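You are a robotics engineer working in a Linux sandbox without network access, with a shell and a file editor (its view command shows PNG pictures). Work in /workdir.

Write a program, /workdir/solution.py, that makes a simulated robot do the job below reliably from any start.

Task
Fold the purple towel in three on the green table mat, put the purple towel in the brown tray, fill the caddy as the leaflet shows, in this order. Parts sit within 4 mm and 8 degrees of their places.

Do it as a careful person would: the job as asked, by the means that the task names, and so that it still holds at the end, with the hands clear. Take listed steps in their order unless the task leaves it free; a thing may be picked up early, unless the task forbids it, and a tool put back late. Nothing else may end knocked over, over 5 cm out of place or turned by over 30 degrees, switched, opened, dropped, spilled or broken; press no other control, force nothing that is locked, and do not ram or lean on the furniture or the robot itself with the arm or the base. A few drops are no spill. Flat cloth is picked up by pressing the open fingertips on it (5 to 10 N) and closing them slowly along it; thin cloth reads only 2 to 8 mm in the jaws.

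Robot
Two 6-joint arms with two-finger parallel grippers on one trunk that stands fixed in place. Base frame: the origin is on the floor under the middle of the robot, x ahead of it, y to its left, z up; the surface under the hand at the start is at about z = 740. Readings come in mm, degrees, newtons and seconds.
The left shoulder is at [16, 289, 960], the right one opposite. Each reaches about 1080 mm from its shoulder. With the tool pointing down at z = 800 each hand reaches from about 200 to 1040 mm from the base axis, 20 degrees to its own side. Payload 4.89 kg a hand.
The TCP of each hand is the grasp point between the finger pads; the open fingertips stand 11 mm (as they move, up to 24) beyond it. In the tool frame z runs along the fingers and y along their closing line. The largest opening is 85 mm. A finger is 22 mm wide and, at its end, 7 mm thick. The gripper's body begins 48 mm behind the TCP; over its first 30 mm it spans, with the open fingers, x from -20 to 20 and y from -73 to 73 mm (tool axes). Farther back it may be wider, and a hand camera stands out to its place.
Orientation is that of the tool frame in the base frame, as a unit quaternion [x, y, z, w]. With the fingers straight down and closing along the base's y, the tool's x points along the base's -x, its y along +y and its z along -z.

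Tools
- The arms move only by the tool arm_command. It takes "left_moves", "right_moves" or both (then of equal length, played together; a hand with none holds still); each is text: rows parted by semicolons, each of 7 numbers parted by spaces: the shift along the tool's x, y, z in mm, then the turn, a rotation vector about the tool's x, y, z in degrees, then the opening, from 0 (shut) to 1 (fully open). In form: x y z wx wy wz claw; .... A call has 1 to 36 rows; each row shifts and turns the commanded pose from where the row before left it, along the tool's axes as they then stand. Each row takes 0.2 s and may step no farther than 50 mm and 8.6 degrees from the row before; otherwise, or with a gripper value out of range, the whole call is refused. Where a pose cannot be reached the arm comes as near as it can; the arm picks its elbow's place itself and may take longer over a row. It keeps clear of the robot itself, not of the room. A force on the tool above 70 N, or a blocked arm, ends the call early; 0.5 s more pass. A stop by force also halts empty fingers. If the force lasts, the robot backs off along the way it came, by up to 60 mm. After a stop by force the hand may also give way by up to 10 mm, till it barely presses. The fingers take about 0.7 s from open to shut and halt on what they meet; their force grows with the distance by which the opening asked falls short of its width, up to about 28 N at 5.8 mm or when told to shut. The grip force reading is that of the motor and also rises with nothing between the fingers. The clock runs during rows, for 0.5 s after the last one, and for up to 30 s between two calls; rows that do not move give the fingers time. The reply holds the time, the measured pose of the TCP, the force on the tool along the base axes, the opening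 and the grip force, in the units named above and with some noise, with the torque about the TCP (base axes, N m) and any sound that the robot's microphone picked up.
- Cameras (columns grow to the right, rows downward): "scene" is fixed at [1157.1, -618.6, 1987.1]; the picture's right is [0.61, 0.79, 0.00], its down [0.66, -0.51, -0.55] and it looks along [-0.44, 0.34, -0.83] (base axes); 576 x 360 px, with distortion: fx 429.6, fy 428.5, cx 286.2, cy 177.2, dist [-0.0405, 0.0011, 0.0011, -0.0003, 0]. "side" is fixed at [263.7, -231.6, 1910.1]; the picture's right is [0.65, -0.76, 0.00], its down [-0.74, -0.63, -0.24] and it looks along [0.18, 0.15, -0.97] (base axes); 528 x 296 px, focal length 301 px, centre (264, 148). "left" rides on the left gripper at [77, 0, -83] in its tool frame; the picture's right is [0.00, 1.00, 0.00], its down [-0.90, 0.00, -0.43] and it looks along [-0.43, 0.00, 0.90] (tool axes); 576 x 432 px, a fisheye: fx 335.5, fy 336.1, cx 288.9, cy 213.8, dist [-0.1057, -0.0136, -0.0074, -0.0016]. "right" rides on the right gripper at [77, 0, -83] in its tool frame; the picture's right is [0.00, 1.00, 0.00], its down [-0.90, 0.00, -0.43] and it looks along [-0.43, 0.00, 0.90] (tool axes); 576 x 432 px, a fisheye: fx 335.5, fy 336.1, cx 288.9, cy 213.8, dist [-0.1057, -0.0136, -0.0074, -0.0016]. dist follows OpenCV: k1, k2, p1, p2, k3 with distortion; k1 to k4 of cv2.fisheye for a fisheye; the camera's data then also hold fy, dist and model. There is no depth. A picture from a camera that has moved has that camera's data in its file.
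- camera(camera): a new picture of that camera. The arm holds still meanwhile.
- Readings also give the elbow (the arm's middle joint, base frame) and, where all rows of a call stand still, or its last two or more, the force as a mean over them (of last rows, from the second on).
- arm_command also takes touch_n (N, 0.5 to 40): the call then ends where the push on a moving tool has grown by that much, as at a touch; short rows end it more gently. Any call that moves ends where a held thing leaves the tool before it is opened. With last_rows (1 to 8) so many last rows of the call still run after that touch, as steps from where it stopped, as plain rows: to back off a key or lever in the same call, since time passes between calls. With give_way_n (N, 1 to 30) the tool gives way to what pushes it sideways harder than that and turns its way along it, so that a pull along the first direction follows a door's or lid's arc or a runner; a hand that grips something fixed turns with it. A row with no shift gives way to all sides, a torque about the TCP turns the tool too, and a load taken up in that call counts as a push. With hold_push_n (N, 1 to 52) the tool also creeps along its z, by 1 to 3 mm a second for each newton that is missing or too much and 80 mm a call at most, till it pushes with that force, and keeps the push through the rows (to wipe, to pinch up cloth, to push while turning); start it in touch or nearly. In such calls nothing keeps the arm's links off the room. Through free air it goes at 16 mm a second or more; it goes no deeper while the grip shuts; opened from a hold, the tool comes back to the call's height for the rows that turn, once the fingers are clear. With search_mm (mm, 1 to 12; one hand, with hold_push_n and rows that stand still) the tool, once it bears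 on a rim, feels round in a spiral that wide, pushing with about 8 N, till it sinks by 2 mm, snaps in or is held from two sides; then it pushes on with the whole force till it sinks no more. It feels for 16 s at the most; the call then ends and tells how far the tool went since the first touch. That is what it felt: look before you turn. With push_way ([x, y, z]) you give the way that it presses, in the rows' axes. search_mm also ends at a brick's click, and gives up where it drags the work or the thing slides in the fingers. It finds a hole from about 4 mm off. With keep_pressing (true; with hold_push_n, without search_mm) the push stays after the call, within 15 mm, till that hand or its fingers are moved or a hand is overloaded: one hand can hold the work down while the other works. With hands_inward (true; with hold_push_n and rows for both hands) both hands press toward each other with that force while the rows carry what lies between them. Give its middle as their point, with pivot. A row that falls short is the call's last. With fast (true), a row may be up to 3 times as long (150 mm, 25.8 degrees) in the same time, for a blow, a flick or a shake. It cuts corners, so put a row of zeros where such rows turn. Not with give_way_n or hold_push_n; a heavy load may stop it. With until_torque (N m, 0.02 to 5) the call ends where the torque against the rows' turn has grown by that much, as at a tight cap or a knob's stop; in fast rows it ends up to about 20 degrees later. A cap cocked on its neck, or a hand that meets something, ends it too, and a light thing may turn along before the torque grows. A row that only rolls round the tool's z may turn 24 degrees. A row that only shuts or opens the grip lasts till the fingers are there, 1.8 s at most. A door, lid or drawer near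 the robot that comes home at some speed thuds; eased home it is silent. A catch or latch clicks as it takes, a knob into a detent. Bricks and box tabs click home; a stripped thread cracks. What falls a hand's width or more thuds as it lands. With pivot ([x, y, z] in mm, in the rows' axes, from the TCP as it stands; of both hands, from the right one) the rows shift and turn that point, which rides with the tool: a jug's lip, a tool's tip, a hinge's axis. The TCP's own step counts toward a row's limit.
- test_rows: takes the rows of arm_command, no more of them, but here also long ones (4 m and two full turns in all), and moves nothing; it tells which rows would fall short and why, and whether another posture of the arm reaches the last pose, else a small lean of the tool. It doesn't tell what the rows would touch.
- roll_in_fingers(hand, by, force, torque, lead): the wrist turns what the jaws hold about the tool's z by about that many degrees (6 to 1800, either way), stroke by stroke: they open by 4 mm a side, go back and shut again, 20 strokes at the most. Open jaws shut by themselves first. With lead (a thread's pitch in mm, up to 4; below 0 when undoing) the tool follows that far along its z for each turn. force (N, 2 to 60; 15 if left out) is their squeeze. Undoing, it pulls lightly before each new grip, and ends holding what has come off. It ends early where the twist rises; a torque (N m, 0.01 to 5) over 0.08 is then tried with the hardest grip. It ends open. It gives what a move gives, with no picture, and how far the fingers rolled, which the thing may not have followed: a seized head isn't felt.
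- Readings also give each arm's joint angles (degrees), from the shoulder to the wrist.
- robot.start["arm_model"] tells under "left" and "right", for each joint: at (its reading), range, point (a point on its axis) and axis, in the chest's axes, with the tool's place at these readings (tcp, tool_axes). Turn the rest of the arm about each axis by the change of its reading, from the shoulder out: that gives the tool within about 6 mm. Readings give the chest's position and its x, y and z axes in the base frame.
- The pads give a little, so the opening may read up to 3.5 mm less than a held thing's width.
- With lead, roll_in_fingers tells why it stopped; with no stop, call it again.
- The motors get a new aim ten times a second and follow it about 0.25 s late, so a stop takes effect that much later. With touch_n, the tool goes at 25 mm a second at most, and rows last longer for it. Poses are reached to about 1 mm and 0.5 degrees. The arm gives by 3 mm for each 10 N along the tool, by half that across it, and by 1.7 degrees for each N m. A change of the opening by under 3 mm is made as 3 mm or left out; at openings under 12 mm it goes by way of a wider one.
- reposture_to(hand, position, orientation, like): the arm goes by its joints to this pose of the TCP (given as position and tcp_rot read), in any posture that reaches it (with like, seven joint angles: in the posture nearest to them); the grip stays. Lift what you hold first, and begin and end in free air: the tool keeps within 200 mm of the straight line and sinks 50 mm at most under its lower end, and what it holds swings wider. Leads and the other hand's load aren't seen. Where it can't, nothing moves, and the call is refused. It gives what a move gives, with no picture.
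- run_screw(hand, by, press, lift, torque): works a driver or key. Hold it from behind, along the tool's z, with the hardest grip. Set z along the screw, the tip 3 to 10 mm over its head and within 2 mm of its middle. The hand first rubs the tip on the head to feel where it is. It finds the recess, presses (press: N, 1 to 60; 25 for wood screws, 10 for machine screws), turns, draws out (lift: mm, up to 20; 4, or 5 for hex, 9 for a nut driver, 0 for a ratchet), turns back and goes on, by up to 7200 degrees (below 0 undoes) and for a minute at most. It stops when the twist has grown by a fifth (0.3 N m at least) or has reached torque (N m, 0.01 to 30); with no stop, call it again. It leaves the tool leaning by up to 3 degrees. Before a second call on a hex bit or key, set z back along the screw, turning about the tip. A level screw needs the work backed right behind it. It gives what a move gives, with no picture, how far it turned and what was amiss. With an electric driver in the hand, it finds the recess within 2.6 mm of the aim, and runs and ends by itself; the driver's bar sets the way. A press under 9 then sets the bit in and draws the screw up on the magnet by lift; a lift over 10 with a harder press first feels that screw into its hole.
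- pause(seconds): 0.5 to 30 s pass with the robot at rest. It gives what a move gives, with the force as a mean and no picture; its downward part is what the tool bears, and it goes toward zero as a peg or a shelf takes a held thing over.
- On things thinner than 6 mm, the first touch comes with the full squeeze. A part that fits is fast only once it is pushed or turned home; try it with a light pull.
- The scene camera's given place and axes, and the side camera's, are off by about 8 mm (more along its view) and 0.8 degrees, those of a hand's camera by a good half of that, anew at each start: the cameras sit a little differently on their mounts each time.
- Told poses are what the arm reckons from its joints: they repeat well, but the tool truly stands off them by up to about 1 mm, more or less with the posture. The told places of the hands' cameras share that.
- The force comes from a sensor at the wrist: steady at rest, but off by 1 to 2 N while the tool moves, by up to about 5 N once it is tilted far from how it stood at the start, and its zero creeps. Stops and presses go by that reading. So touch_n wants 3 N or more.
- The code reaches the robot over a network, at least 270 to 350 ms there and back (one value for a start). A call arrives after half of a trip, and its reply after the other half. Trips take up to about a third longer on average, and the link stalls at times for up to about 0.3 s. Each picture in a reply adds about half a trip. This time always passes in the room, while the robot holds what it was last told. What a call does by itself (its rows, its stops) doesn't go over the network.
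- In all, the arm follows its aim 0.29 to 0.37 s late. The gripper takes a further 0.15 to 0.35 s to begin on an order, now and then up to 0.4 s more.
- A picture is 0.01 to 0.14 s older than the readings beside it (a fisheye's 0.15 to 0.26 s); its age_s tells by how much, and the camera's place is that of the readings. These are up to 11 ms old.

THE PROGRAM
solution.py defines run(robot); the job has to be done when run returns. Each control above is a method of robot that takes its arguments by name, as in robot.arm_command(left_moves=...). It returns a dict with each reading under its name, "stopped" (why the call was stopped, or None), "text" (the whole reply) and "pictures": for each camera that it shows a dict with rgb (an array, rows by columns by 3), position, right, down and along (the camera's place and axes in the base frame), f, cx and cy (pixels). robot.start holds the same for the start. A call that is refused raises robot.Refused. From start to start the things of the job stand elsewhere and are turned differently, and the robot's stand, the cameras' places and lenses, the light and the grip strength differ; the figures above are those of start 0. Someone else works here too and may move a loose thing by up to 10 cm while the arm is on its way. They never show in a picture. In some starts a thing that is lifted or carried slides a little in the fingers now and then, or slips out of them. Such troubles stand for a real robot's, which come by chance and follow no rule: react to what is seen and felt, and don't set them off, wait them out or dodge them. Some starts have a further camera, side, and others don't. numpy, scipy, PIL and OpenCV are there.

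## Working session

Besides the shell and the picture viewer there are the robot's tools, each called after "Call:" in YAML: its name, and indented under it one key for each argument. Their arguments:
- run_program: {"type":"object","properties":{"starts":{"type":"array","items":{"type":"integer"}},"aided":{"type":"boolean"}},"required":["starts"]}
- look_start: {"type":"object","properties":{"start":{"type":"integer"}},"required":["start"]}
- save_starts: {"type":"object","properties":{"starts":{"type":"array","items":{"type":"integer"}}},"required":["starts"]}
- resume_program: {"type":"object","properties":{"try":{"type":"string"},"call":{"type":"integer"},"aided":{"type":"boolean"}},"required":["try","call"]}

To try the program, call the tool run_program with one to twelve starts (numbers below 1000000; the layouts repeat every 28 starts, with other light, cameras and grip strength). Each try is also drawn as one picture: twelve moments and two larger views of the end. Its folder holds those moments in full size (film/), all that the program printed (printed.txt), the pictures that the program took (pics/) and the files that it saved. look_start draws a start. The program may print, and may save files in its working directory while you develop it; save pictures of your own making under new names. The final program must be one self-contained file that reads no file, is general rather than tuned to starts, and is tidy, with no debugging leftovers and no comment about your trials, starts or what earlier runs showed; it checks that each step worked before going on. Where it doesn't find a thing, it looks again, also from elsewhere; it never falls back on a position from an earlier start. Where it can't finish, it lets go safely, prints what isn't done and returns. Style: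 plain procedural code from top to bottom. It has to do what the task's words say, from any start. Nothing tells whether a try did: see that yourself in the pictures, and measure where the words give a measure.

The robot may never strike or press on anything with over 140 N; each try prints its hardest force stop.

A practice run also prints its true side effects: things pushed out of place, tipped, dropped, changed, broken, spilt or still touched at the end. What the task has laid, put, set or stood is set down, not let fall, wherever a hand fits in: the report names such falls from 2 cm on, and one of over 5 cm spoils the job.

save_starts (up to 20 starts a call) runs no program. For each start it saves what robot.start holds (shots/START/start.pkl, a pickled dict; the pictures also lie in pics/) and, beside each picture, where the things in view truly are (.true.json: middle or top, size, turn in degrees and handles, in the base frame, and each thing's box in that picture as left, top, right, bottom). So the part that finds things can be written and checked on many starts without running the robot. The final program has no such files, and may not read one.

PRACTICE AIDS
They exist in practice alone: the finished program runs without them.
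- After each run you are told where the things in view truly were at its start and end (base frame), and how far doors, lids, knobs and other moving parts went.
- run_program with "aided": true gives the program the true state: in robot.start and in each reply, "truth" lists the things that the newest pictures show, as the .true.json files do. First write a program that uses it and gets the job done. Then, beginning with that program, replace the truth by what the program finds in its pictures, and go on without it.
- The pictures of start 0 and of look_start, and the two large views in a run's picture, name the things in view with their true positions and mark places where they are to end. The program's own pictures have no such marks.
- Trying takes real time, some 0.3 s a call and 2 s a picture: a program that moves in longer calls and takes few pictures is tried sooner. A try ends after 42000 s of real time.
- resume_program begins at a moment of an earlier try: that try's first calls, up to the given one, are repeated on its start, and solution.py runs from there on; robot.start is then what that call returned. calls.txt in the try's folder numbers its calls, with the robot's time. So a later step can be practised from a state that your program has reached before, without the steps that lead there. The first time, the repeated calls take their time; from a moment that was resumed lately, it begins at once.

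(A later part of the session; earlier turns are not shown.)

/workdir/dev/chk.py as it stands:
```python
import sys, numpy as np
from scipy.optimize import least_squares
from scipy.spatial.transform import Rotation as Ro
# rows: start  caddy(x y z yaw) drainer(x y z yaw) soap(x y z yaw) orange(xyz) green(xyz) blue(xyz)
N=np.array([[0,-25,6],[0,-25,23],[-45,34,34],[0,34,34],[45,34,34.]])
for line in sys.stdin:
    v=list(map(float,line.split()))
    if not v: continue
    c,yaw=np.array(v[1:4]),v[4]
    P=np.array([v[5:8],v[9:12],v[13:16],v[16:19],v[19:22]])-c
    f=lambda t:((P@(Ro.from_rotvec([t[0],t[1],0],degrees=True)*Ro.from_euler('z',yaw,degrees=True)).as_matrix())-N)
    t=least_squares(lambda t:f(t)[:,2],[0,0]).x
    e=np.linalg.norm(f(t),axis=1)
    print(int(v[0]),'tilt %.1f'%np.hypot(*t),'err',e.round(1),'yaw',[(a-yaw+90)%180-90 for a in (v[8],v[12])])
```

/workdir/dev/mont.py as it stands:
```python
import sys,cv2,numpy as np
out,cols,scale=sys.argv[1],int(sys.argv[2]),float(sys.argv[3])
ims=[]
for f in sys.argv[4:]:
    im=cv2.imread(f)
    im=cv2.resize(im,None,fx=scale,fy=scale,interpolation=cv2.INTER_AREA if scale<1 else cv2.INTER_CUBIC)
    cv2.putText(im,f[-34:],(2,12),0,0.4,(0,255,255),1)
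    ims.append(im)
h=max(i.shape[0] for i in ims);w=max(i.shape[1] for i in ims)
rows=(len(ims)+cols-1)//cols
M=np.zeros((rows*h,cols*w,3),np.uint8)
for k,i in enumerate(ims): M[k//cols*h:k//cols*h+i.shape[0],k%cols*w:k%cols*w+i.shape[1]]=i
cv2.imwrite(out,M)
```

View /tmp/m.png

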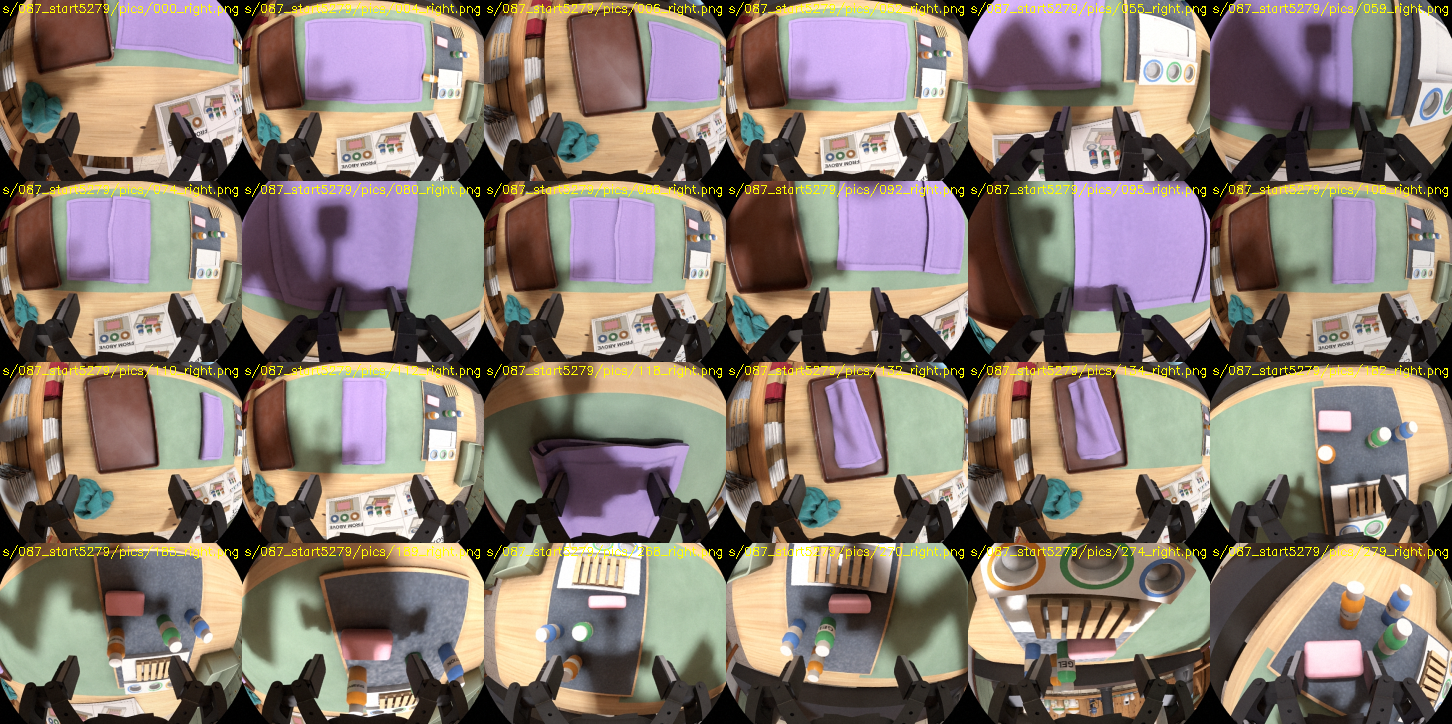

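Call:
run_program:
  starts: [5395,5424,5453,5482,5511,5540,5569,5598,5627,5656,5685,5714]

```text
start 5395: the program ran to its end; ended at 627 s after 287 calls; force stops 0; side effects: none; picture: runs/088_start5395/film.png
truly, at the start (base frame, mm): purple towel middle [605.0, -209.0, 743.0], its own corners [[449.0, -433.0, 744.0], [747.0, -436.0, 743.0], [755.0, 6.0, 744.0], [457.0, 9.0, 743.0]], 100% lying open; green table mat top [605.0, -210.0, 740.0], turned -90.0 degrees; tray top [618.0, -591.0, 745.0], turned -95.0 degrees; white soap caddy middle [749.0, 98.0, 759.0], turned -109.0 degrees; slatted drainer middle [476.0, 220.0, 756.0], turned 71.0 degrees; pink soap middle [546.0, 130.0, 757.0], turned -27.0 degrees; small orange bottle middle [621.0, 1.0, 781.0], turned 153.0 degrees; small green bottle middle [469.0, 74.0, 784.0], turned 39.0 degrees; small blue bottle middle [399.0, 139.0, 753.0], turned -90.0 degrees; caddy board middle [590.0, 135.0, 744.0], turned -90.0 degrees; brown tray middle [618.0, -591.0, 754.0], turned -95.0 degrees; green linen box middle [736.0, 313.0, 775.0], turned -90.0 degrees
truly, at the end (base frame, mm): purple towel middle [622.0, -593.0, 761.0], its own corners [[493.0, -495.0, 751.0], [776.0, -558.0, 753.0], [750.0, -649.0, 755.0], [468.0, -617.0, 762.0]], 28% lying open; green table mat top [605.0, -210.0, 740.0], turned -90.0 degrees; tray top [618.0, -591.0, 745.0], turned -95.0 degrees; white soap caddy middle [749.0, 98.0, 759.0], turned -109.0 degrees; slatted drainer middle [727.0, 106.0, 767.0], turned 71.0 degrees; pink soap middle [728.0, 106.0, 784.0], turned -109.0 degrees; small orange bottle middle [799.0, 130.0, 788.0], turned -120.0 degrees; small green bottle middle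 [784.0, 88.0, 789.0], turned 37.0 degrees; small blue bottle middle [770.0, 44.0, 791.0], turned 54.0 degrees; brown tray middle [618.0, -591.0, 754.0], turned -95.0 degrees; green linen box middle [736.0, 313.0, 775.0], turned -90.0 degrees; caddy board middle [590.0, 135.0, 744.0], turned -90.0 degrees
Done: the towel lies folded in the tray and the caddy is filled.

start 5424: the program ran to its end; ended at 594 s after 249 calls; force stops 0; side effects: none; picture: runs/088_start5424/film.png
truly, at the start (base frame, mm): purple towel middle [505.0, -209.0, 743.0], its own corners [[349.0, -433.0, 744.0], [647.0, -436.0, 743.0], [655.0, 6.0, 743.0], [357.0, 9.0, 743.0]], 100% lying open; green table mat top [505.0, -210.0, 740.0], turned -90.0 degrees; tray top [525.0, -615.0, 745.0], turned -96.0 degrees; white soap caddy middle [597.0, 37.0, 759.0], turned 174.0 degrees; slatted drainer middle [357.0, 200.0, 756.0], turned 4.0 degrees; pink soap middle [372.0, 80.0, 757.0], turned 0.0 degrees; small orange bottle middle [379.0, -16.0, 781.0], turned 141.0 degrees; small green bottle middle [486.0, 78.0, 784.0], turned -18.0 degrees; small blue bottle middle [585.0, 190.0, 784.0], turned 51.0 degrees; caddy board middle [490.0, 135.0, 744.0], turned -90.0 degrees; green linen box middle [669.0, 314.0, 775.0], turned -92.0 degrees; leaflet middle [873.0, -125.0, 873.0], turned -77.0 degrees; brown tray middle [525.0, -615.0, 754.0], turned -96.0 degrees
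truly, at the end (base frame, mm): purple towel middle [523.0, -619.0, 757.0], its own corners [[379.0, -537.0, 748.0], [670.0, -565.0, 781.0], [657.0, -694.0, 756.0], [378.0, -658.0, 755.0]], 33% lying open; green table mat top [505.0, -210.0, 740.0], turned -90.0 degrees; tray top [525.0, -615.0, 745.0], turned -96.0 degrees; white soap caddy middle [597.0, 36.0, 758.0], turned 175.0 degrees; slatted drainer middle [600.0, 61.0, 767.0], turned -6.0 degrees; pink soap middle [600.0, 59.0, 784.0], turned -6.0 degrees; small orange bottle middle [639.0, -6.0, 788.0], turned 134.0 degrees; small green bottle middle [593.0, -2.0, 788.0], turned -7.0 degrees; small blue bottle middle [548.0, 2.0, 789.0], turned 74.0 degrees; brown tray middle [525.0, -615.0, 754.0], turned -96.0 degrees; green linen box middle [669.0, 314.0, 775.0], turned -92.0 degrees; caddy board middle [490.0, 135.0, 744.0], turned -90.0 degrees
Done: the towel lies folded in the tray and the caddy is filled.

start 5453: the program ran to its end; ended at 535 s after 239 calls; force stops 0; side effects: none; picture: runs/088_start5453/film.png
truly, at the start (base frame, mm): purple towel middle [555.0, -159.0, 743.0], its own corners [[399.0, -383.0, 744.0], [697.0, -386.0, 743.0], [705.0, 56.0, 745.0], [407.0, 59.0, 743.0]], 100% lying open; green table mat top [555.0, -160.0, 740.0], turned -90.0 degrees; tray top [568.0, -557.0, 745.0], turned -76.0 degrees; white soap caddy middle [695.0, 164.0, 759.0], turned 159.0 degrees; slatted drainer middle [422.0, 225.0, 756.0], turned -90.0 degrees; pink soap middle [570.0, 28.0, 755.0], turned -143.0 degrees; small orange bottle middle [430.0, 27.0, 781.0], turned -56.0 degrees; small green bottle middle [466.0, 148.0, 784.0], turned 159.0 degrees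; small blue bottle middle [493.0, 213.0, 784.0], turned 127.0 degrees; caddy board middle [540.0, 185.0, 744.0], turned -90.0 degrees; green linen box middle [710.0, 370.0, 775.0], turned -90.0 degrees; leaflet middle [905.0, 2.0, 873.0], turned -91.0 degrees; brown tray middle [568.0, -557.0, 754.0], turned -76.0 degrees
truly, at the end (base frame, mm): purple towel middle [568.0, -553.0, 758.0], its own corners [[404.0, -530.0, 748.0], [685.0, -448.0, 779.0], [716.0, -579.0, 757.0], [438.0, -627.0, 755.0]], 32% lying open; green table mat top [555.0, -160.0, 740.0], turned -90.0 degrees; tray top [568.0, -557.0, 745.0], turned -76.0 degrees; white soap caddy middle [695.0, 164.0, 759.0], turned 159.0 degrees; slatted drainer middle [703.0, 187.0, 765.0], turned -21.0 degrees; pink soap middle [703.0, 187.0, 782.0], turned 159.0 degrees; small orange bottle middle [724.0, 116.0, 793.0], turned -76.0 degrees; small green bottle middle [683.0, 133.0, 793.0], turned 165.0 degrees; small blue bottle middle [641.0, 149.0, 793.0], turned 120.0 degrees; brown tray middle [568.0, -557.0, 754.0], turned -76.0 degrees; green linen box middle [710.0, 370.0, 775.0], turned -90.0 degrees; caddy board middle [540.0, 185.0, 744.0], turned -90.0 degrees
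Done: the towel lies folded in the tray and the caddy is filled.

start 5482: the program ran to its end; ended at 559 s after 259 calls; force stops 0; side effects: none; picture: runs/088_start5482/film.png
truly, at the start (base frame, mm): purple towel middle [555.0, -109.0, 743.0], its own corners [[399.0, -333.0, 744.0], [697.0, -336.0, 743.0], [705.0, 106.0, 745.0], [407.0, 109.0, 743.0]], 100% lying open; green table mat top [555.0, -110.0, 740.0], turned -90.0 degrees; tray top [546.0, -528.0, 745.0], turned -95.0 degrees; white soap caddy middle [632.0, 235.0, 759.0], turned -90.0 degrees; slatted drainer middle [421.0, 326.0, 756.0], turned 124.0 degrees; pink soap middle [437.0, 120.0, 756.0], turned 109.0 degrees; small orange bottle middle [524.0, 77.0, 781.0], turned -38.0 degrees; small green bottle middle [521.0, 171.0, 784.0], turned 78.0 degrees; small blue bottle middle [532.0, 263.0, 784.0], turned -118.0 degrees; green linen box middle [706.0, 420.0, 775.0], turned -95.0 degrees; caddy board middle [540.0, 235.0, 744.0], turned -90.0 degrees; leaflet middle [917.0, -28.0, 873.0], turned -87.0 degrees; brown tray middle [546.0, -528.0, 754.0], turned -95.0 degrees
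truly, at the end (base frame, mm): purple towel middle [542.0, -530.0, 758.0], its own corners [[393.0, -450.0, 748.0], [688.0, -464.0, 778.0], [677.0, -603.0, 756.0], [390.0, -559.0, 754.0]], 33% lying open; green table mat top [555.0, -110.0, 740.0], turned -90.0 degrees; tray top [546.0, -528.0, 745.0], turned -95.0 degrees; white soap caddy middle [634.0, 235.0, 759.0], turned -90.0 degrees; slatted drainer middle [610.0, 235.0, 765.0], turned 91.0 degrees; pink soap middle [609.0, 235.0, 782.0], turned 90.0 degrees; small orange bottle middle [668.0, 279.0, 793.0], turned -96.0 degrees; small green bottle middle [668.0, 235.0, 793.0], turned 82.0 degrees; small blue bottle middle [668.0, 190.0, 793.0], turned 168.0 degrees; brown tray middle [546.0, -528.0, 754.0], turned -95.0 degrees; caddy board middle [540.0, 235.0, 744.0], turned -90.0 degrees; green linen box middle [706.0, 420.0, 775.0], turned -95.0 degrees; banded pack of pillowcases middle [478.0, -886.0, 967.0], turned 179.0 degrees; banded pack of pillowcases middle [478.0, -886.0, 932.0], turned -178.0 degrees; banded pack of pillowcases middle [477.0, -886.0, 897.0], turned -178.0 degrees
Done: the towel lies folded in the tray and the caddy is filled.

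start 5511: the program ran to its end; ended at 641 s after 282 calls; force stops 0; side effects: none; picture: runs/088_start5511/film.png
truly, at the start (base frame, mm): purple towel middle [554.0, -209.0, 747.0], its own corners [[408.0, -426.0, 764.0], [698.0, -427.0, 766.0], [703.0, 5.0, 744.0], [410.0, 2.0, 761.0]], 98% lying open; green table mat top [555.0, -210.0, 740.0], turned -90.0 degrees; tray top [560.0, -514.0, 745.0], turned -105.0 degrees; white soap caddy middle [675.0, 98.0, 759.0], turned 34.0 degrees; slatted drainer middle [378.0, 166.0, 753.0], turned 120.0 degrees; pink soap middle [456.0, -19.0, 749.0], turned -171.0 degrees; small orange bottle middle [471.0, 121.0, 784.0], turned 65.0 degrees; small green bottle middle [549.0, 4.0, 757.0], turned 1.0 degrees; small blue bottle middle [522.0, 193.0, 784.0], turned -108.0 degrees; brown tray middle [560.0, -514.0, 754.0], turned -105.0 degrees; caddy board middle [546.0, 135.0, 744.0], turned -89.0 degrees; green linen box middle [710.0, 320.0, 775.0], turned -90.0 degrees; leaflet middle [928.0, -75.0, 873.0], turned -82.0 degrees
truly, at the end (base frame, mm): purple towel middle [552.0, -523.0, 759.0], its own corners [[426.0, -412.0, 749.0], [702.0, -500.0, 776.0], [665.0, -624.0, 755.0], [401.0, -518.0, 756.0]], 31% lying open; green table mat top [555.0, -210.0, 740.0], turned -90.0 degrees; tray top [560.0, -514.0, 745.0], turned -105.0 degrees; white soap caddy middle [675.0, 98.0, 759.0], turned 34.0 degrees; slatted drainer middle [689.0, 77.0, 765.0], turned 34.0 degrees; pink soap middle [689.0, 77.0, 782.0], turned -147.0 degrees; small orange bottle middle [620.0, 101.0, 793.0], turned 100.0 degrees; small green bottle middle [657.0, 126.0, 793.0], turned -47.0 degrees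; small blue bottle middle [694.0, 150.0, 793.0], turned -75.0 degrees; brown tray middle [560.0, -514.0, 754.0], turned -105.0 degrees; green linen box middle [710.0, 320.0, 775.0], turned -90.0 degrees; caddy board middle [546.0, 135.0, 744.0], turned -89.0 degrees
Done: the towel lies folded in the tray and the caddy is filled.

start 5540: the program ran to its end; ended at 644 s after 289 calls; force stops 0; side effects: none; picture: runs/088_start5540/film.png
truly, at the start (base frame, mm): purple towel middle [555.0, -109.0, 743.0], its own corners [[399.0, -333.0, 744.0], [697.0, -336.0, 743.0], [705.0, 106.0, 745.0], [407.0, 109.0, 743.0]], 100% lying open; green table mat top [555.0, -110.0, 740.0], turned -90.0 degrees; tray top [555.0, -534.0, 745.0], turned -90.0 degrees; white soap caddy middle [675.0, 139.0, 759.0], turned 95.0 degrees; slatted drainer middle [444.0, 261.0, 756.0], turned -47.0 degrees; pink soap middle [559.0, 150.0, 757.0], turned -58.0 degrees; small orange bottle middle [545.0, 83.0, 781.0], turned 148.0 degrees; small green bottle middle [417.0, 76.0, 781.0], turned -10.0 degrees; small blue bottle middle [525.0, 337.0, 776.0], turned 104.0 degrees; caddy board middle [587.0, 211.0, 744.0], turned -90.0 degrees; green linen box middle [678.0, 402.0, 775.0], turned -95.0 degrees; brown tray middle [555.0, -534.0, 754.0], turned -90.0 degrees; leaflet middle [919.0, -10.0, 873.0], turned -93.0 degrees; teal t-shirt middle [890.0, -613.0, 770.0], its own corners (two of the hem, then the upper outer ends) [[836.0, -629.0, 741.0], [849.0, -566.0, 741.0], [872.0, -517.0, 741.0], [935.0, -630.0, 741.0]], the middle of its top edge [878.0, -562.0, 773.0], 21% lying open
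truly, at the end (base frame, mm): purple towel middle [556.0, -535.0, 758.0], its own corners [[400.0, -475.0, 748.0], [695.0, -461.0, 778.0], [696.0, -600.0, 756.0], [425.0, -582.0, 754.0]], 33% lying open; green table mat top [555.0, -110.0, 740.0], turned -90.0 degrees; tray top [555.0, -534.0, 745.0], turned -90.0 degrees; white soap caddy middle [675.0, 139.0, 759.0], turned 95.0 degrees; slatted drainer middle [700.0, 141.0, 765.0], turned -85.0 degrees; pink soap middle [701.0, 142.0, 782.0], turned -85.0 degrees; small orange bottle middle [646.0, 92.0, 793.0], turned 90.0 degrees; small green bottle middle [642.0, 137.0, 793.0], turned 1.0 degrees; small blue bottle middle [638.0, 181.0, 793.0], turned 46.0 degrees; brown tray middle [555.0, -534.0, 754.0], turned -90.0 degrees; green linen box middle [678.0, 402.0, 775.0], turned -95.0 degrees; caddy board middle [587.0, 211.0, 744.0], turned -90.0 degrees; banded pack of pillowcases middle [478.0, -886.0, 967.0], turned 179.0 degrees; banded pack of pillowcases middle [478.0, -886.0, 932.0], turned -178.0 degrees; banded pack of pillowcases middle [478.0, -886.0, 897.0], turned -178.0 degrees
Done: the towel lies folded in the tray and the caddy is filled.

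start 5569: the program ran to its end; ended at 554 s after 243 calls; force stops 0; side effects: none; picture: runs/088_start5569/film.png
truly, at the start (base frame, mm): purple towel middle [405.0, -159.0, 743.0], its own corners [[249.0, -383.0, 744.0], [547.0, -386.0, 743.0], [555.0, 56.0, 745.0], [257.0, 59.0, 743.0]], 100% lying open; green table mat top [405.0, -160.0, 740.0], turned -90.0 degrees; tray top [396.0, -546.0, 745.0], turned -90.0 degrees; white soap caddy middle [529.0, 132.0, 759.0], turned 176.0 degrees; slatted drainer middle [246.0, 268.0, 755.0], turned -46.0 degrees; pink soap middle [301.0, 156.0, 757.0], turned 107.0 degrees; small orange bottle middle [271.0, 20.0, 781.0], turned -100.0 degrees; small green bottle middle [385.0, 114.0, 784.0], turned -162.0 degrees; small blue bottle middle [378.0, 242.0, 784.0], turned 129.0 degrees; leaflet middle [751.0, -137.0, 873.0], turned -86.0 degrees; caddy board middle [390.0, 185.0, 744.0], turned -90.0 degrees; green linen box middle [555.0, 364.0, 775.0], turned -90.0 degrees; brown tray middle [396.0, -546.0, 754.0], turned -90.0 degrees; teal t-shirt middle [740.0, -663.0, 770.0], its own corners (two of the hem, then the upper outer ends) [[686.0, -679.0, 741.0], [699.0, -616.0, 741.0], [722.0, -567.0, 741.0], [785.0, -680.0, 741.0]], the middle of its top edge [728.0, -612.0, 773.0], 21% lying open
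truly, at the end (base frame, mm): purple towel middle [393.0, -544.0, 758.0], its own corners [[232.0, -498.0, 748.0], [525.0, -460.0, 776.0], [536.0, -600.0, 757.0], [267.0, -594.0, 754.0]], 32% lying open; green table mat top [405.0, -160.0, 740.0], turned -90.0 degrees; tray top [396.0, -546.0, 745.0], turned -90.0 degrees; white soap caddy middle [529.0, 132.0, 759.0], turned 176.0 degrees; slatted drainer middle [532.0, 157.0, 765.0], turned -4.0 degrees; pink soap middle [532.0, 158.0, 782.0], turned 176.0 degrees; small orange bottle middle [572.0, 95.0, 793.0], turned -134.0 degrees; small green bottle middle [527.0, 98.0, 793.0], turned -168.0 degrees; small blue bottle middle [482.0, 102.0, 793.0], turned 140.0 degrees; brown tray middle [396.0, -546.0, 754.0], turned -90.0 degrees; green linen box middle [555.0, 364.0, 775.0], turned -90.0 degrees; caddy board middle [390.0, 185.0, 744.0], turned -90.0 degrees; teal t-shirt middle [740.0, -663.0, 770.0], its own corners (two of the hem, then the upper outer ends) [[686.0, -679.0, 741.0], [699.0, -616.0, 741.0], [722.0, -567.0, 741.0], [785.0, -680.0, 741.0]], the middle of its top edge [728.0, -612.0, 773.0], 21% lying open
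Done: the towel lies folded in the tray and the caddy is filled.

start 5598: the program ran to its end; ended at 587 s after 263 calls; force stops 0; side effects: none; picture: runs/088_start5598/film.png
truly, at the start (base frame, mm): purple towel middle [455.0, -259.0, 743.0], its own corners [[299.0, -483.0, 744.0], [597.0, -486.0, 743.0], [605.0, -44.0, 745.0], [307.0, -41.0, 743.0]], 100% lying open; green table mat top [455.0, -260.0, 740.0], turned -90.0 degrees; tray top [459.0, -665.0, 745.0], turned -104.0 degrees; white soap caddy middle [557.0, 11.0, 759.0], turned -86.0 degrees; slatted drainer middle [356.0, 166.0, 756.0], turned 17.0 degrees; pink soap middle [351.0, -58.0, 755.0], turned -148.0 degrees; small orange bottle middle [455.0, -47.0, 781.0], turned -158.0 degrees; small green bottle middle [325.0, 10.0, 784.0], turned -95.0 degrees; small blue bottle middle [525.0, 132.0, 784.0], turned 57.0 degrees; leaflet middle [821.0, -173.0, 873.0], turned -75.0 degrees; caddy board middle [440.0, 85.0, 744.0], turned -90.0 degrees; green linen box middle [611.0, 267.0, 775.0], turned -87.0 degrees; brown tray middle [459.0, -665.0, 754.0], turned -104.0 degrees
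truly, at the end (base frame, mm): purple towel middle [454.0, -676.0, 758.0], its own corners [[317.0, -577.0, 748.0], [607.0, -634.0, 773.0], [575.0, -772.0, 759.0], [311.0, -686.0, 757.0]], 33% lying open; green table mat top [455.0, -260.0, 740.0], turned -90.0 degrees; tray top [459.0, -665.0, 745.0], turned -104.0 degrees; white soap caddy middle [555.0, 13.0, 759.0], turned -84.0 degrees; slatted drainer middle [530.0, 11.0, 765.0], turned 97.0 degrees; pink soap middle [532.0, 10.0, 782.0], turned 96.0 degrees; small orange bottle middle [584.0, 62.0, 793.0], turned 161.0 degrees; small green bottle middle [590.0, 17.0, 793.0], turned -89.0 degrees; small blue bottle middle [594.0, -29.0, 793.0], turned 32.0 degrees; brown tray middle [459.0, -665.0, 754.0], turned -104.0 degrees; green linen box middle [611.0, 267.0, 775.0], turned -87.0 degrees
Done: the towel lies folded in the tray and the caddy is filled.

start 5627: the program ran to its end; ended at 478 s after 222 calls; force stops 0; side effects: none; picture: runs/088_start5627/film.png
truly, at the start (base frame, mm): purple towel middle [405.0, -109.0, 743.0], its own corners [[249.0, -333.0, 744.0], [547.0, -336.0, 743.0], [555.0, 106.0, 745.0], [257.0, 109.0, 743.0]], 100% lying open; green table mat top [405.0, -110.0, 740.0], turned -90.0 degrees; tray top [402.0, -477.0, 745.0], turned -89.0 degrees; white soap caddy middle [490.0, 191.0, 759.0], turned -141.0 degrees; slatted drainer middle [256.0, 280.0, 756.0], turned -122.0 degrees; pink soap middle [341.0, 240.0, 757.0], turned 100.0 degrees; small orange bottle middle [329.0, 89.0, 781.0], turned 148.0 degrees; small green bottle middle [361.0, 162.0, 784.0], turned -72.0 degrees; small blue bottle middle [350.0, 297.0, 784.0],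 turned -90.0 degrees; leaflet middle [761.0, 71.0, 873.0], turned -72.0 degrees; green linen box middle [547.0, 424.0, 775.0], turned -88.0 degrees; teal t-shirt middle [740.0, -613.0, 770.0], its own corners (two of the hem, then the upper outer ends) [[686.0, -629.0, 741.0], [699.0, -566.0, 741.0], [722.0, -517.0, 741.0], [785.0, -630.0, 741.0]], the middle of its top edge [728.0, -562.0, 773.0], 21% lying open; brown tray middle [402.0, -477.0, 754.0], turned -89.0 degrees; caddy board middle [390.0, 235.0, 744.0], turned -90.0 degrees
truly, at the end (base frame, mm): purple towel middle [393.0, -469.0, 758.0], its own corners [[238.0, -411.0, 748.0], [532.0, -388.0, 778.0], [538.0, -524.0, 756.0], [253.0, -513.0, 749.0]], 33% lying open; green table mat top [405.0, -110.0, 740.0], turned -90.0 degrees; tray top [402.0, -477.0, 745.0], turned -89.0 degrees; white soap caddy middle [490.0, 191.0, 759.0], turned -141.0 degrees; slatted drainer middle [474.0, 210.0, 765.0], turned -140.0 degrees; pink soap middle [475.0, 210.0, 782.0], turned 38.0 degrees; small orange bottle middle [547.0, 193.0, 793.0], turned -165.0 degrees; small green bottle middle [512.0, 165.0, 793.0], turned -81.0 degrees; small blue bottle middle [477.0, 137.0, 793.0], turned -53.0 degrees; brown tray middle [402.0, -477.0, 754.0], turned -89.0 degrees; green linen box middle [547.0, 424.0, 775.0], turned -88.0 degrees; caddy board middle [390.0, 235.0, 744.0], turned -90.0 degrees; teal t-shirt middle [740.0, -613.0, 770.0], its own corners (two of the hem, then the upper outer ends) [[686.0, -629.0, 741.0], [699.0, -566.0, 741.0], [722.0, -517.0, 741.0], [785.0, -630.0, 741.0]], the middle of its top edge [728.0, -562.0, 773.0], 21% lying open; banded pack of pillowcases middle [328.0, -886.0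, 967.0], turned 179.0 degrees; banded pack of pillowcases middle [328.0, -886.0, 932.0], turned -178.0 degrees; banded pack of pillowcases middle [328.0, -886.0, 897.0], turned -178.0 degrees
Done: the towel lies folded in the tray and the caddy is filled.

start 5656: the program ran to its end; ended at 575 s after 261 calls; force stops 0; side effects: none; picture: runs/088_start5656/film.png
truly, at the start (base frame, mm): purple towel middle [505.0, -159.0, 743.0], its own corners [[349.0, -383.0, 744.0], [647.0, -386.0, 743.0], [655.0, 56.0, 745.0], [357.0, 59.0, 742.0]], 100% lying open; green table mat top [505.0, -160.0, 740.0], turned -90.0 degrees; tray top [493.0, -528.0, 745.0], turned -85.0 degrees; white soap caddy middle [592.0, 118.0, 759.0], turned -120.0 degrees; slatted drainer middle [369.0, 251.0, 756.0], turned -54.0 degrees; pink soap middle [360.0, 48.0, 754.0], turned -88.0 degrees; small orange bottle middle [457.0, 146.0, 784.0], turned 104.0 degrees; small green bottle middle [440.0, 59.0, 757.0], turned -4.0 degrees; small blue bottle middle [620.0, 241.0, 784.0], turned -75.0 degrees; brown tray middle [493.0, -528.0, 754.0], turned -85.0 degrees; caddy board middle [504.0, 189.0, 744.0], turned -89.0 degrees; teal t-shirt middle [840.0, -663.0, 770.0], its own corners (two of the hem, then the upper outer ends) [[786.0, -679.0, 741.0], [798.0, -617.0, 741.0], [822.0, -567.0, 741.0], [885.0, -681.0, 741.0]], the middle of its top edge [828.0, -612.0, 773.0], 21% lying open; green linen box middle [660.0, 370.0, 775.0], turned -90.0 degrees; leaflet middle [873.0, -9.0, 873.0], turned -97.0 degrees
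truly, at the end (base frame, mm): purple towel middle [488.0, -525.0, 759.0], its own corners [[327.0, -477.0, 748.0], [616.0, -440.0, 777.0], [630.0, -578.0, 756.0], [358.0, -573.0, 752.0]], 32% lying open; green table mat top [505.0, -160.0, 740.0], turned -90.0 degrees; tray top [493.0, -528.0, 745.0], turned -85.0 degrees; white soap caddy middle [592.0, 118.0, 759.0], turned -120.0 degrees; slatted drainer middle [571.0, 130.0, 765.0], turned -121.0 degrees; pink soap middle [571.0, 130.0, 782.0], turned -121.0 degrees; small orange bottle middle [643.0, 140.0, 793.0], turned 167.0 degrees; small green bottle middle [622.0, 101.0, 793.0], turned -44.0 degrees; small blue bottle middle [598.0, 62.0, 793.0], turned -135.0 degrees; brown tray middle [493.0, -528.0, 754.0], turned -85.0 degrees; green linen box middle [660.0, 370.0, 775.0], turned -90.0 degrees; caddy board middle [504.0, 189.0, 744.0], turned -89.0 degrees
Done: the towel lies folded in the tray and the caddy is filled.

start 5685: the program ran to its end; ended at 687 s after 329 calls; force stops 0; side effects: none; picture: runs/088_start5685/film.png
truly, at the start (base frame, mm): purple towel middle [605.0, -259.0, 743.0], its own corners [[449.0, -482.0, 746.0], [747.0, -486.0, 743.0], [755.0, -44.0, 745.0], [457.0, -41.0, 743.0]], 100% lying open; green table mat top [605.0, -260.0, 740.0], turned -90.0 degrees; tray top [612.0, -629.0, 745.0], turned -99.0 degrees; white soap caddy middle [697.0, 3.0, 759.0], turned -57.0 degrees; slatted drainer middle [459.0, 175.0, 756.0], turned 110.0 degrees; pink soap middle [519.0, 27.0, 757.0], turned 114.0 degrees; small orange bottle middle [527.0, -54.0, 781.0], turned -73.0 degrees; small green bottle middle [580.0, 4.0, 784.0], turned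 -53.0 degrees; small blue bottle middle [605.0, 146.0, 784.0], turned 93.0 degrees; caddy board middle [601.0, 91.0, 744.0], turned -89.0 degrees; brown tray middle [612.0, -629.0, 754.0], turned -99.0 degrees; green linen box middle [760.0, 270.0, 775.0], turned -90.0 degrees
truly, at the end (base frame, mm): purple towel middle [615.0, -630.0, 758.0], its own corners [[484.0, -532.0, 769.0], [755.0, -595.0, 752.0], [741.0, -684.0, 753.0], [456.0, -648.0, 750.0]], 31% lying open; green table mat top [605.0, -260.0, 740.0], turned -90.0 degrees; tray top [612.0, -629.0, 745.0], turned -99.0 degrees; white soap caddy middle [697.0, 3.0, 759.0], turned -57.0 degrees; slatted drainer middle [676.0, -11.0, 765.0], turned 123.0 degrees; pink soap middle [677.0, -10.0, 782.0], turned 123.0 degrees; small orange bottle middle [701.0, 59.0, 793.0], turned -85.0 degrees; small green bottle middle [725.0, 22.0, 793.0], turned -35.0 degrees; small blue bottle middle [749.0, -17.0, 793.0], turned 37.0 degrees; brown tray middle [612.0, -629.0, 754.0], turned -99.0 degrees; green linen box middle [760.0, 270.0, 775.0], turned -90.0 degrees
Done: the towel lies folded in the tray and the caddy is filled.

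start 5714: the program ran to its end; ended at 718 s after 374 calls; force stops 0; side effects: none; picture: runs/088_start5714/film.png
truly, at the start (base frame, mm): purple towel middle [605.0, -159.0, 743.0], its own corners [[449.0, -383.0, 744.0], [747.0, -386.0, 743.0], [755.0, 56.0, 745.0], [457.0, 59.0, 743.0]], 100% lying open; green table mat top [605.0, -160.0, 740.0], turned -90.0 degrees; tray top [602.0, -544.0, 745.0], turned -79.0 degrees; white soap caddy middle [710.0, 136.0, 759.0], turned 154.0 degrees; slatted drainer middle [444.0, 288.0, 754.0], turned -74.0 degrees; pink soap middle [517.0, 29.0, 755.0], turned -8.0 degrees; small orange bottle middle [491.0, 98.0, 784.0], turned 84.0 degrees; small green bottle middle [586.0, 100.0, 784.0], turned -100.0 degrees; small blue bottle middle [613.0, 267.0, 784.0], turned 24.0 degrees; caddy board middle [577.0, 182.0, 744.0], turned -90.0 degrees; green linen box middle [750.0, 372.0, 775.0], turned -89.0 degrees; brown tray middle [602.0, -544.0, 754.0], turned -79.0 degrees
truly, at the end (base frame, mm): purple towel middle [606.0, -541.0, 760.0], its own corners [[449.0, -509.0, 751.0], [730.0, -442.0, 749.0], [753.0, -548.0, 755.0], [473.0, -619.0, 754.0]], 31% lying open; green table mat top [605.0, -160.0, 740.0], turned -90.0 degrees; tray top [602.0, -544.0, 745.0], turned -79.0 degrees; white soap caddy middle [710.0, 135.0, 759.0], turned 154.0 degrees; slatted drainer middle [721.0, 158.0, 765.0], turned -26.0 degrees; pink soap middle [721.0, 158.0, 782.0], turned -26.0 degrees; small orange bottle middle [736.0, 85.0, 793.0], turned 85.0 degrees; small green bottle middle [696.0, 105.0, 793.0], turned -111.0 degrees; small blue bottle middle [655.0, 124.0, 793.0], turned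 12.0 degrees; brown tray middle [602.0, -544.0, 754.0], turned -79.0 degrees; green linen box middle [750.0, 372.0, 775.0], turned -89.0 degrees; caddy board middle [577.0, 182.0, 744.0], turned -90.0 degrees
Done: the towel lies folded in the tray and the caddy is filled.
```

```bash
cd /workdir && python3 dev/chk.py <<'E'
5395 749 98 759 -109 727 106 767 71 728 106 784 -109 799 130 788 784 88 789 770 44 791
5424 597 36 758 175 600 61 767 -6 600 59 784 -6 639 -6 788 593 -2 788 548 2 789
5453 695 164 759 159 703 187 765 -21 703 187 782 159 724 116 793 683 133 793 641 149 793
5482 634 235 759 -90 610 235 765 91 609 235 782 90 668 279 793 668 235 793 668 190 793
5511 675 98 759 34 689 77 765 34 689 77 782 -147 620 101 793 657 126 793 694 150 793
5540 675 139 759 95 700 141 765 -85 701 142 782 -85 646 92 793 642 137 793 638 181 793
5569 529 132 759 176 532 157 765 -4 532 158 782 176 572 95 793 527 98 793 482 102 793
5598 555 13 759 -84 530 11 765 97 532 10 782 96 584 62 793 590 17 793 594 -29 793
5627 490 191 759 -141 474 210 765 -140 475 210 782 38 547 193 793 512 165 793 477 137 793
5656 592 118 759 -120 571 130 765 -121 571 130 782 -121 643 140 793 622 101 793 598 62 793
5685 697 3 759 -57 676 -11 765 123 677 -10 782 123 701 59 793 725 22 793 749 -17 793
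5714 710 135 759 154 721 158 765 -26 721 158 782 -26 736 85 793 696 105 793 655 124 793
E
head -5 runs/088_start5714/calls.txt | cut -c1-250
for r in runs/087_* runs/088_*; do echo $r $(grep -c -i "left the\|slip\|leaves" $r/calls.txt) $(grep -c search_mm $r/calls.txt); done
python3 - <<'E'
import cv2,glob,numpy as np
runs=sorted(glob.glob('/workdir/runs/088_*'))
ims=[]
for r in runs:
    im=cv2.imread(sorted(glob.glob(r+'/film/*'))[-1]); im=cv2.resize(im,(480,300),interpolation=cv2.INTER_AREA)
    cv2.putText(im,r[-4:],(2,14),0,0.5,(0,255,255),1); ims.append(im)
cv2.imwrite('/tmp/m.png',np.vstack([np.hstack(ims[i:i+3]) for i in range(0,12,3)]))
ims=[]
for r in runs:
    im=cv2.imread(sorted(glob.glob(r+'/pics/*right.png'))[-1]); im=cv2.resize(im[10:330,100:476],(376,320))
    cv2.putText(im,r[-4:],(2,14),0,0.5,(0,255,255),1); ims.append(im)
cv2.imwrite('/tmp/n.png',np.vstack([np.hstack(ims[i:i+4]) for i in range(0,12,4)]))
E
```

```text
5395 tilt 6.0 err [1.  0.4 0.5 1.3 0.4] yaw [0.0, 0.0]
5424 tilt 6.1 err [1.3 1.1 0.9 1.3 1.4] yaw [-1.0, -1.0]
5453 tilt 0.0 err [1.  1.  0.8 0.8 0.6] yaw [0.0, 0.0]
5482 tilt 0.0 err [1. 0. 1. 0. 0.] yaw [1.0, 0.0]
5511 tilt 0.0 err [0.3 0.3 1.3 1.  1.5] yaw [0.0, -1.0]
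5540 tilt 0.0 err [0.2 1.4 1.2 1.3 0.8] yaw [0.0, 0.0]
5569 tilt 0.0 err [1.3 1.6 0.5 0.4 0.8] yaw [0.0, 0.0]
5598 tilt 0.0 err [0.6 1.9 0.7 1.3 0.9] yaw [1.0, 0.0]
5627 tilt 0.0 err [0.5 0.8 0.6 0.7 0.9] yaw [1.0, -1.0]
5656 tilt 0.0 err [0.8 0.8 0.9 0.6 0.9] yaw [-1.0, -1.0]
5685 tilt 0.0 err [0.4 1.1 0.3 0.7 1.3] yaw [0.0, 0.0]
5714 tilt 0.0 err [0.5 0.5 0.5 1.1 0.4] yaw [0.0, 0.0]
1 3.4 s arm_command
2 5.8 s arm_command
3 6.2 s camera
4 9.6 s arm_command
5 10.0 s camera
runs/087_start5047 0 0
runs/087_start5076 0 0
runs/087_start5105 0 0
runs/087_start5134 0 0
runs/087_start5163 0 0
runs/087_start5192 0 0
runs/087_start5221 0 0
runs/087_start5250 0 0
runs/087_start5279 0 0
runs/087_start5308 0 0
runs/087_start5337 0 0
runs/087_start5366 0 0
runs/088_start5395 0 0
runs/088_start5424 0 0
runs/088_start5453 0 0
runs/088_start5482 0 0
runs/088_start5511 0 0
runs/088_start5540 0 0
runs/088_start5569 0 0
runs/088_start5598 0 0
runs/088_start5627 0 0
runs/088_start5656 0 0
runs/088_start5685 0 0
runs/088_start5714 0 0
```

View /tmp/m.png

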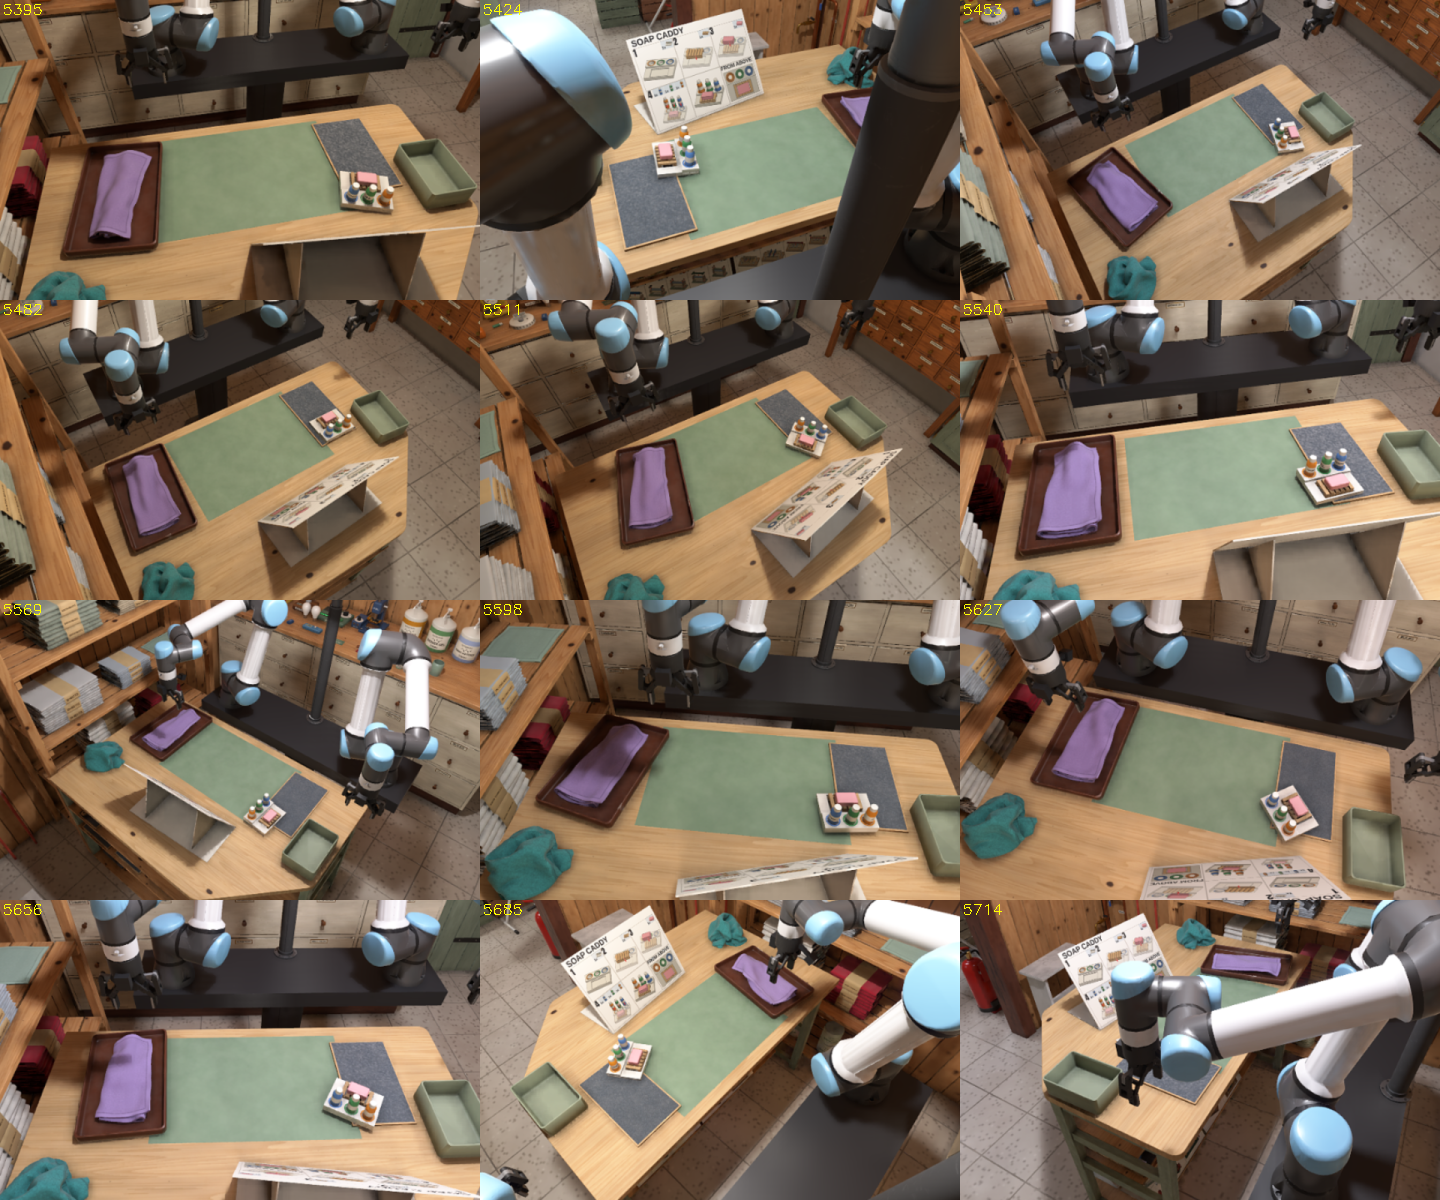

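View /tmp/n.png

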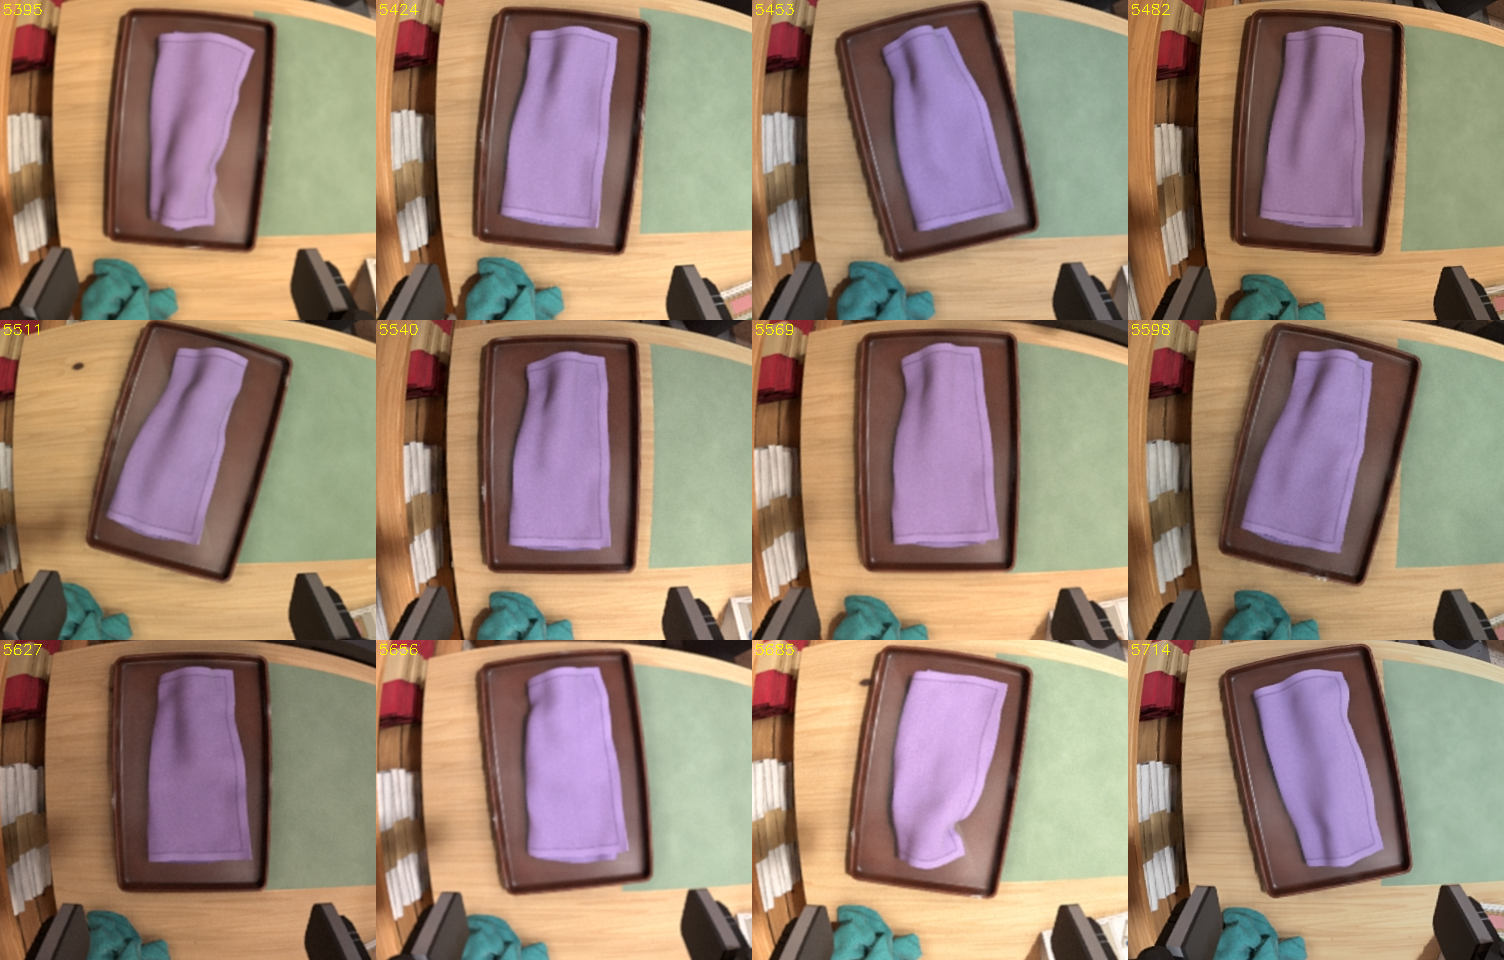

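```bash
cd /workdir && for r in runs/087_* runs/088_*; do echo $r cams $(grep -c camera $r/calls.txt) moves $(grep -c arm_command $r/calls.txt) right $(ls $r/pics/*right.png | wc -l) left $(ls $r/pics/*left.png | wc -l); done; python3 dev/mont.py /tmp/m.png 7 0.38 $(ls runs/087_start5279/pics/*left.png | awk -F/ '{n=substr($NF,1,3)+0; if(n>150 && n<300) print}')
```

```text
runs/087_start5047 cams 74 moves 174 right 15 left 61
runs/087_start5076 cams 82 moves 190 right 23 left 61
runs/087_start5105 cams 66 moves 164 right 23 left 45
runs/087_start5134 cams 74 moves 174 right 15 left 61
runs/087_start5163 cams 58 moves 137 right 15 left 45
runs/087_start5192 cams 65 moves 148 right 17 left 50
runs/087_start5221 cams 62 moves 148 right 15 left 49
runs/087_start5250 cams 62 moves 148 right 15 left 49
runs/087_start5279 cams 92 moves 204 right 24 left 70
runs/087_start5308 cams 66 moves 162 right 19 left 49
runs/087_start5337 cams 70 moves 168 right 17 left 55
runs/087_start5366 cams 71 moves 157 right 22 left 51
runs/088_start5395 cams 74 moves 177 right 19 left 57
runs/088_start5424 cams 64 moves 158 right 21 left 45
runs/088_start5453 cams 62 moves 148 right 15 left 49
runs/088_start5482 cams 66 moves 160 right 15 left 53
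runs/088_start5511 cams 72 moves 176 right 23 left 51
runs/088_start5540 cams 73 moves 180 right 22 left 53
runs/088_start5569 cams 62 moves 151 right 19 left 45
runs/088_start5598 cams 66 moves 164 right 19 left 49
runs/088_start5627 cams 58 moves 137 right 15 left 45
runs/088_start5656 cams 67 moves 162 right 19 left 50
runs/088_start5685 cams 119 moves 178 right 64 left 57
runs/088_start5714 cams 163 moves 178 right 20 left 145
```

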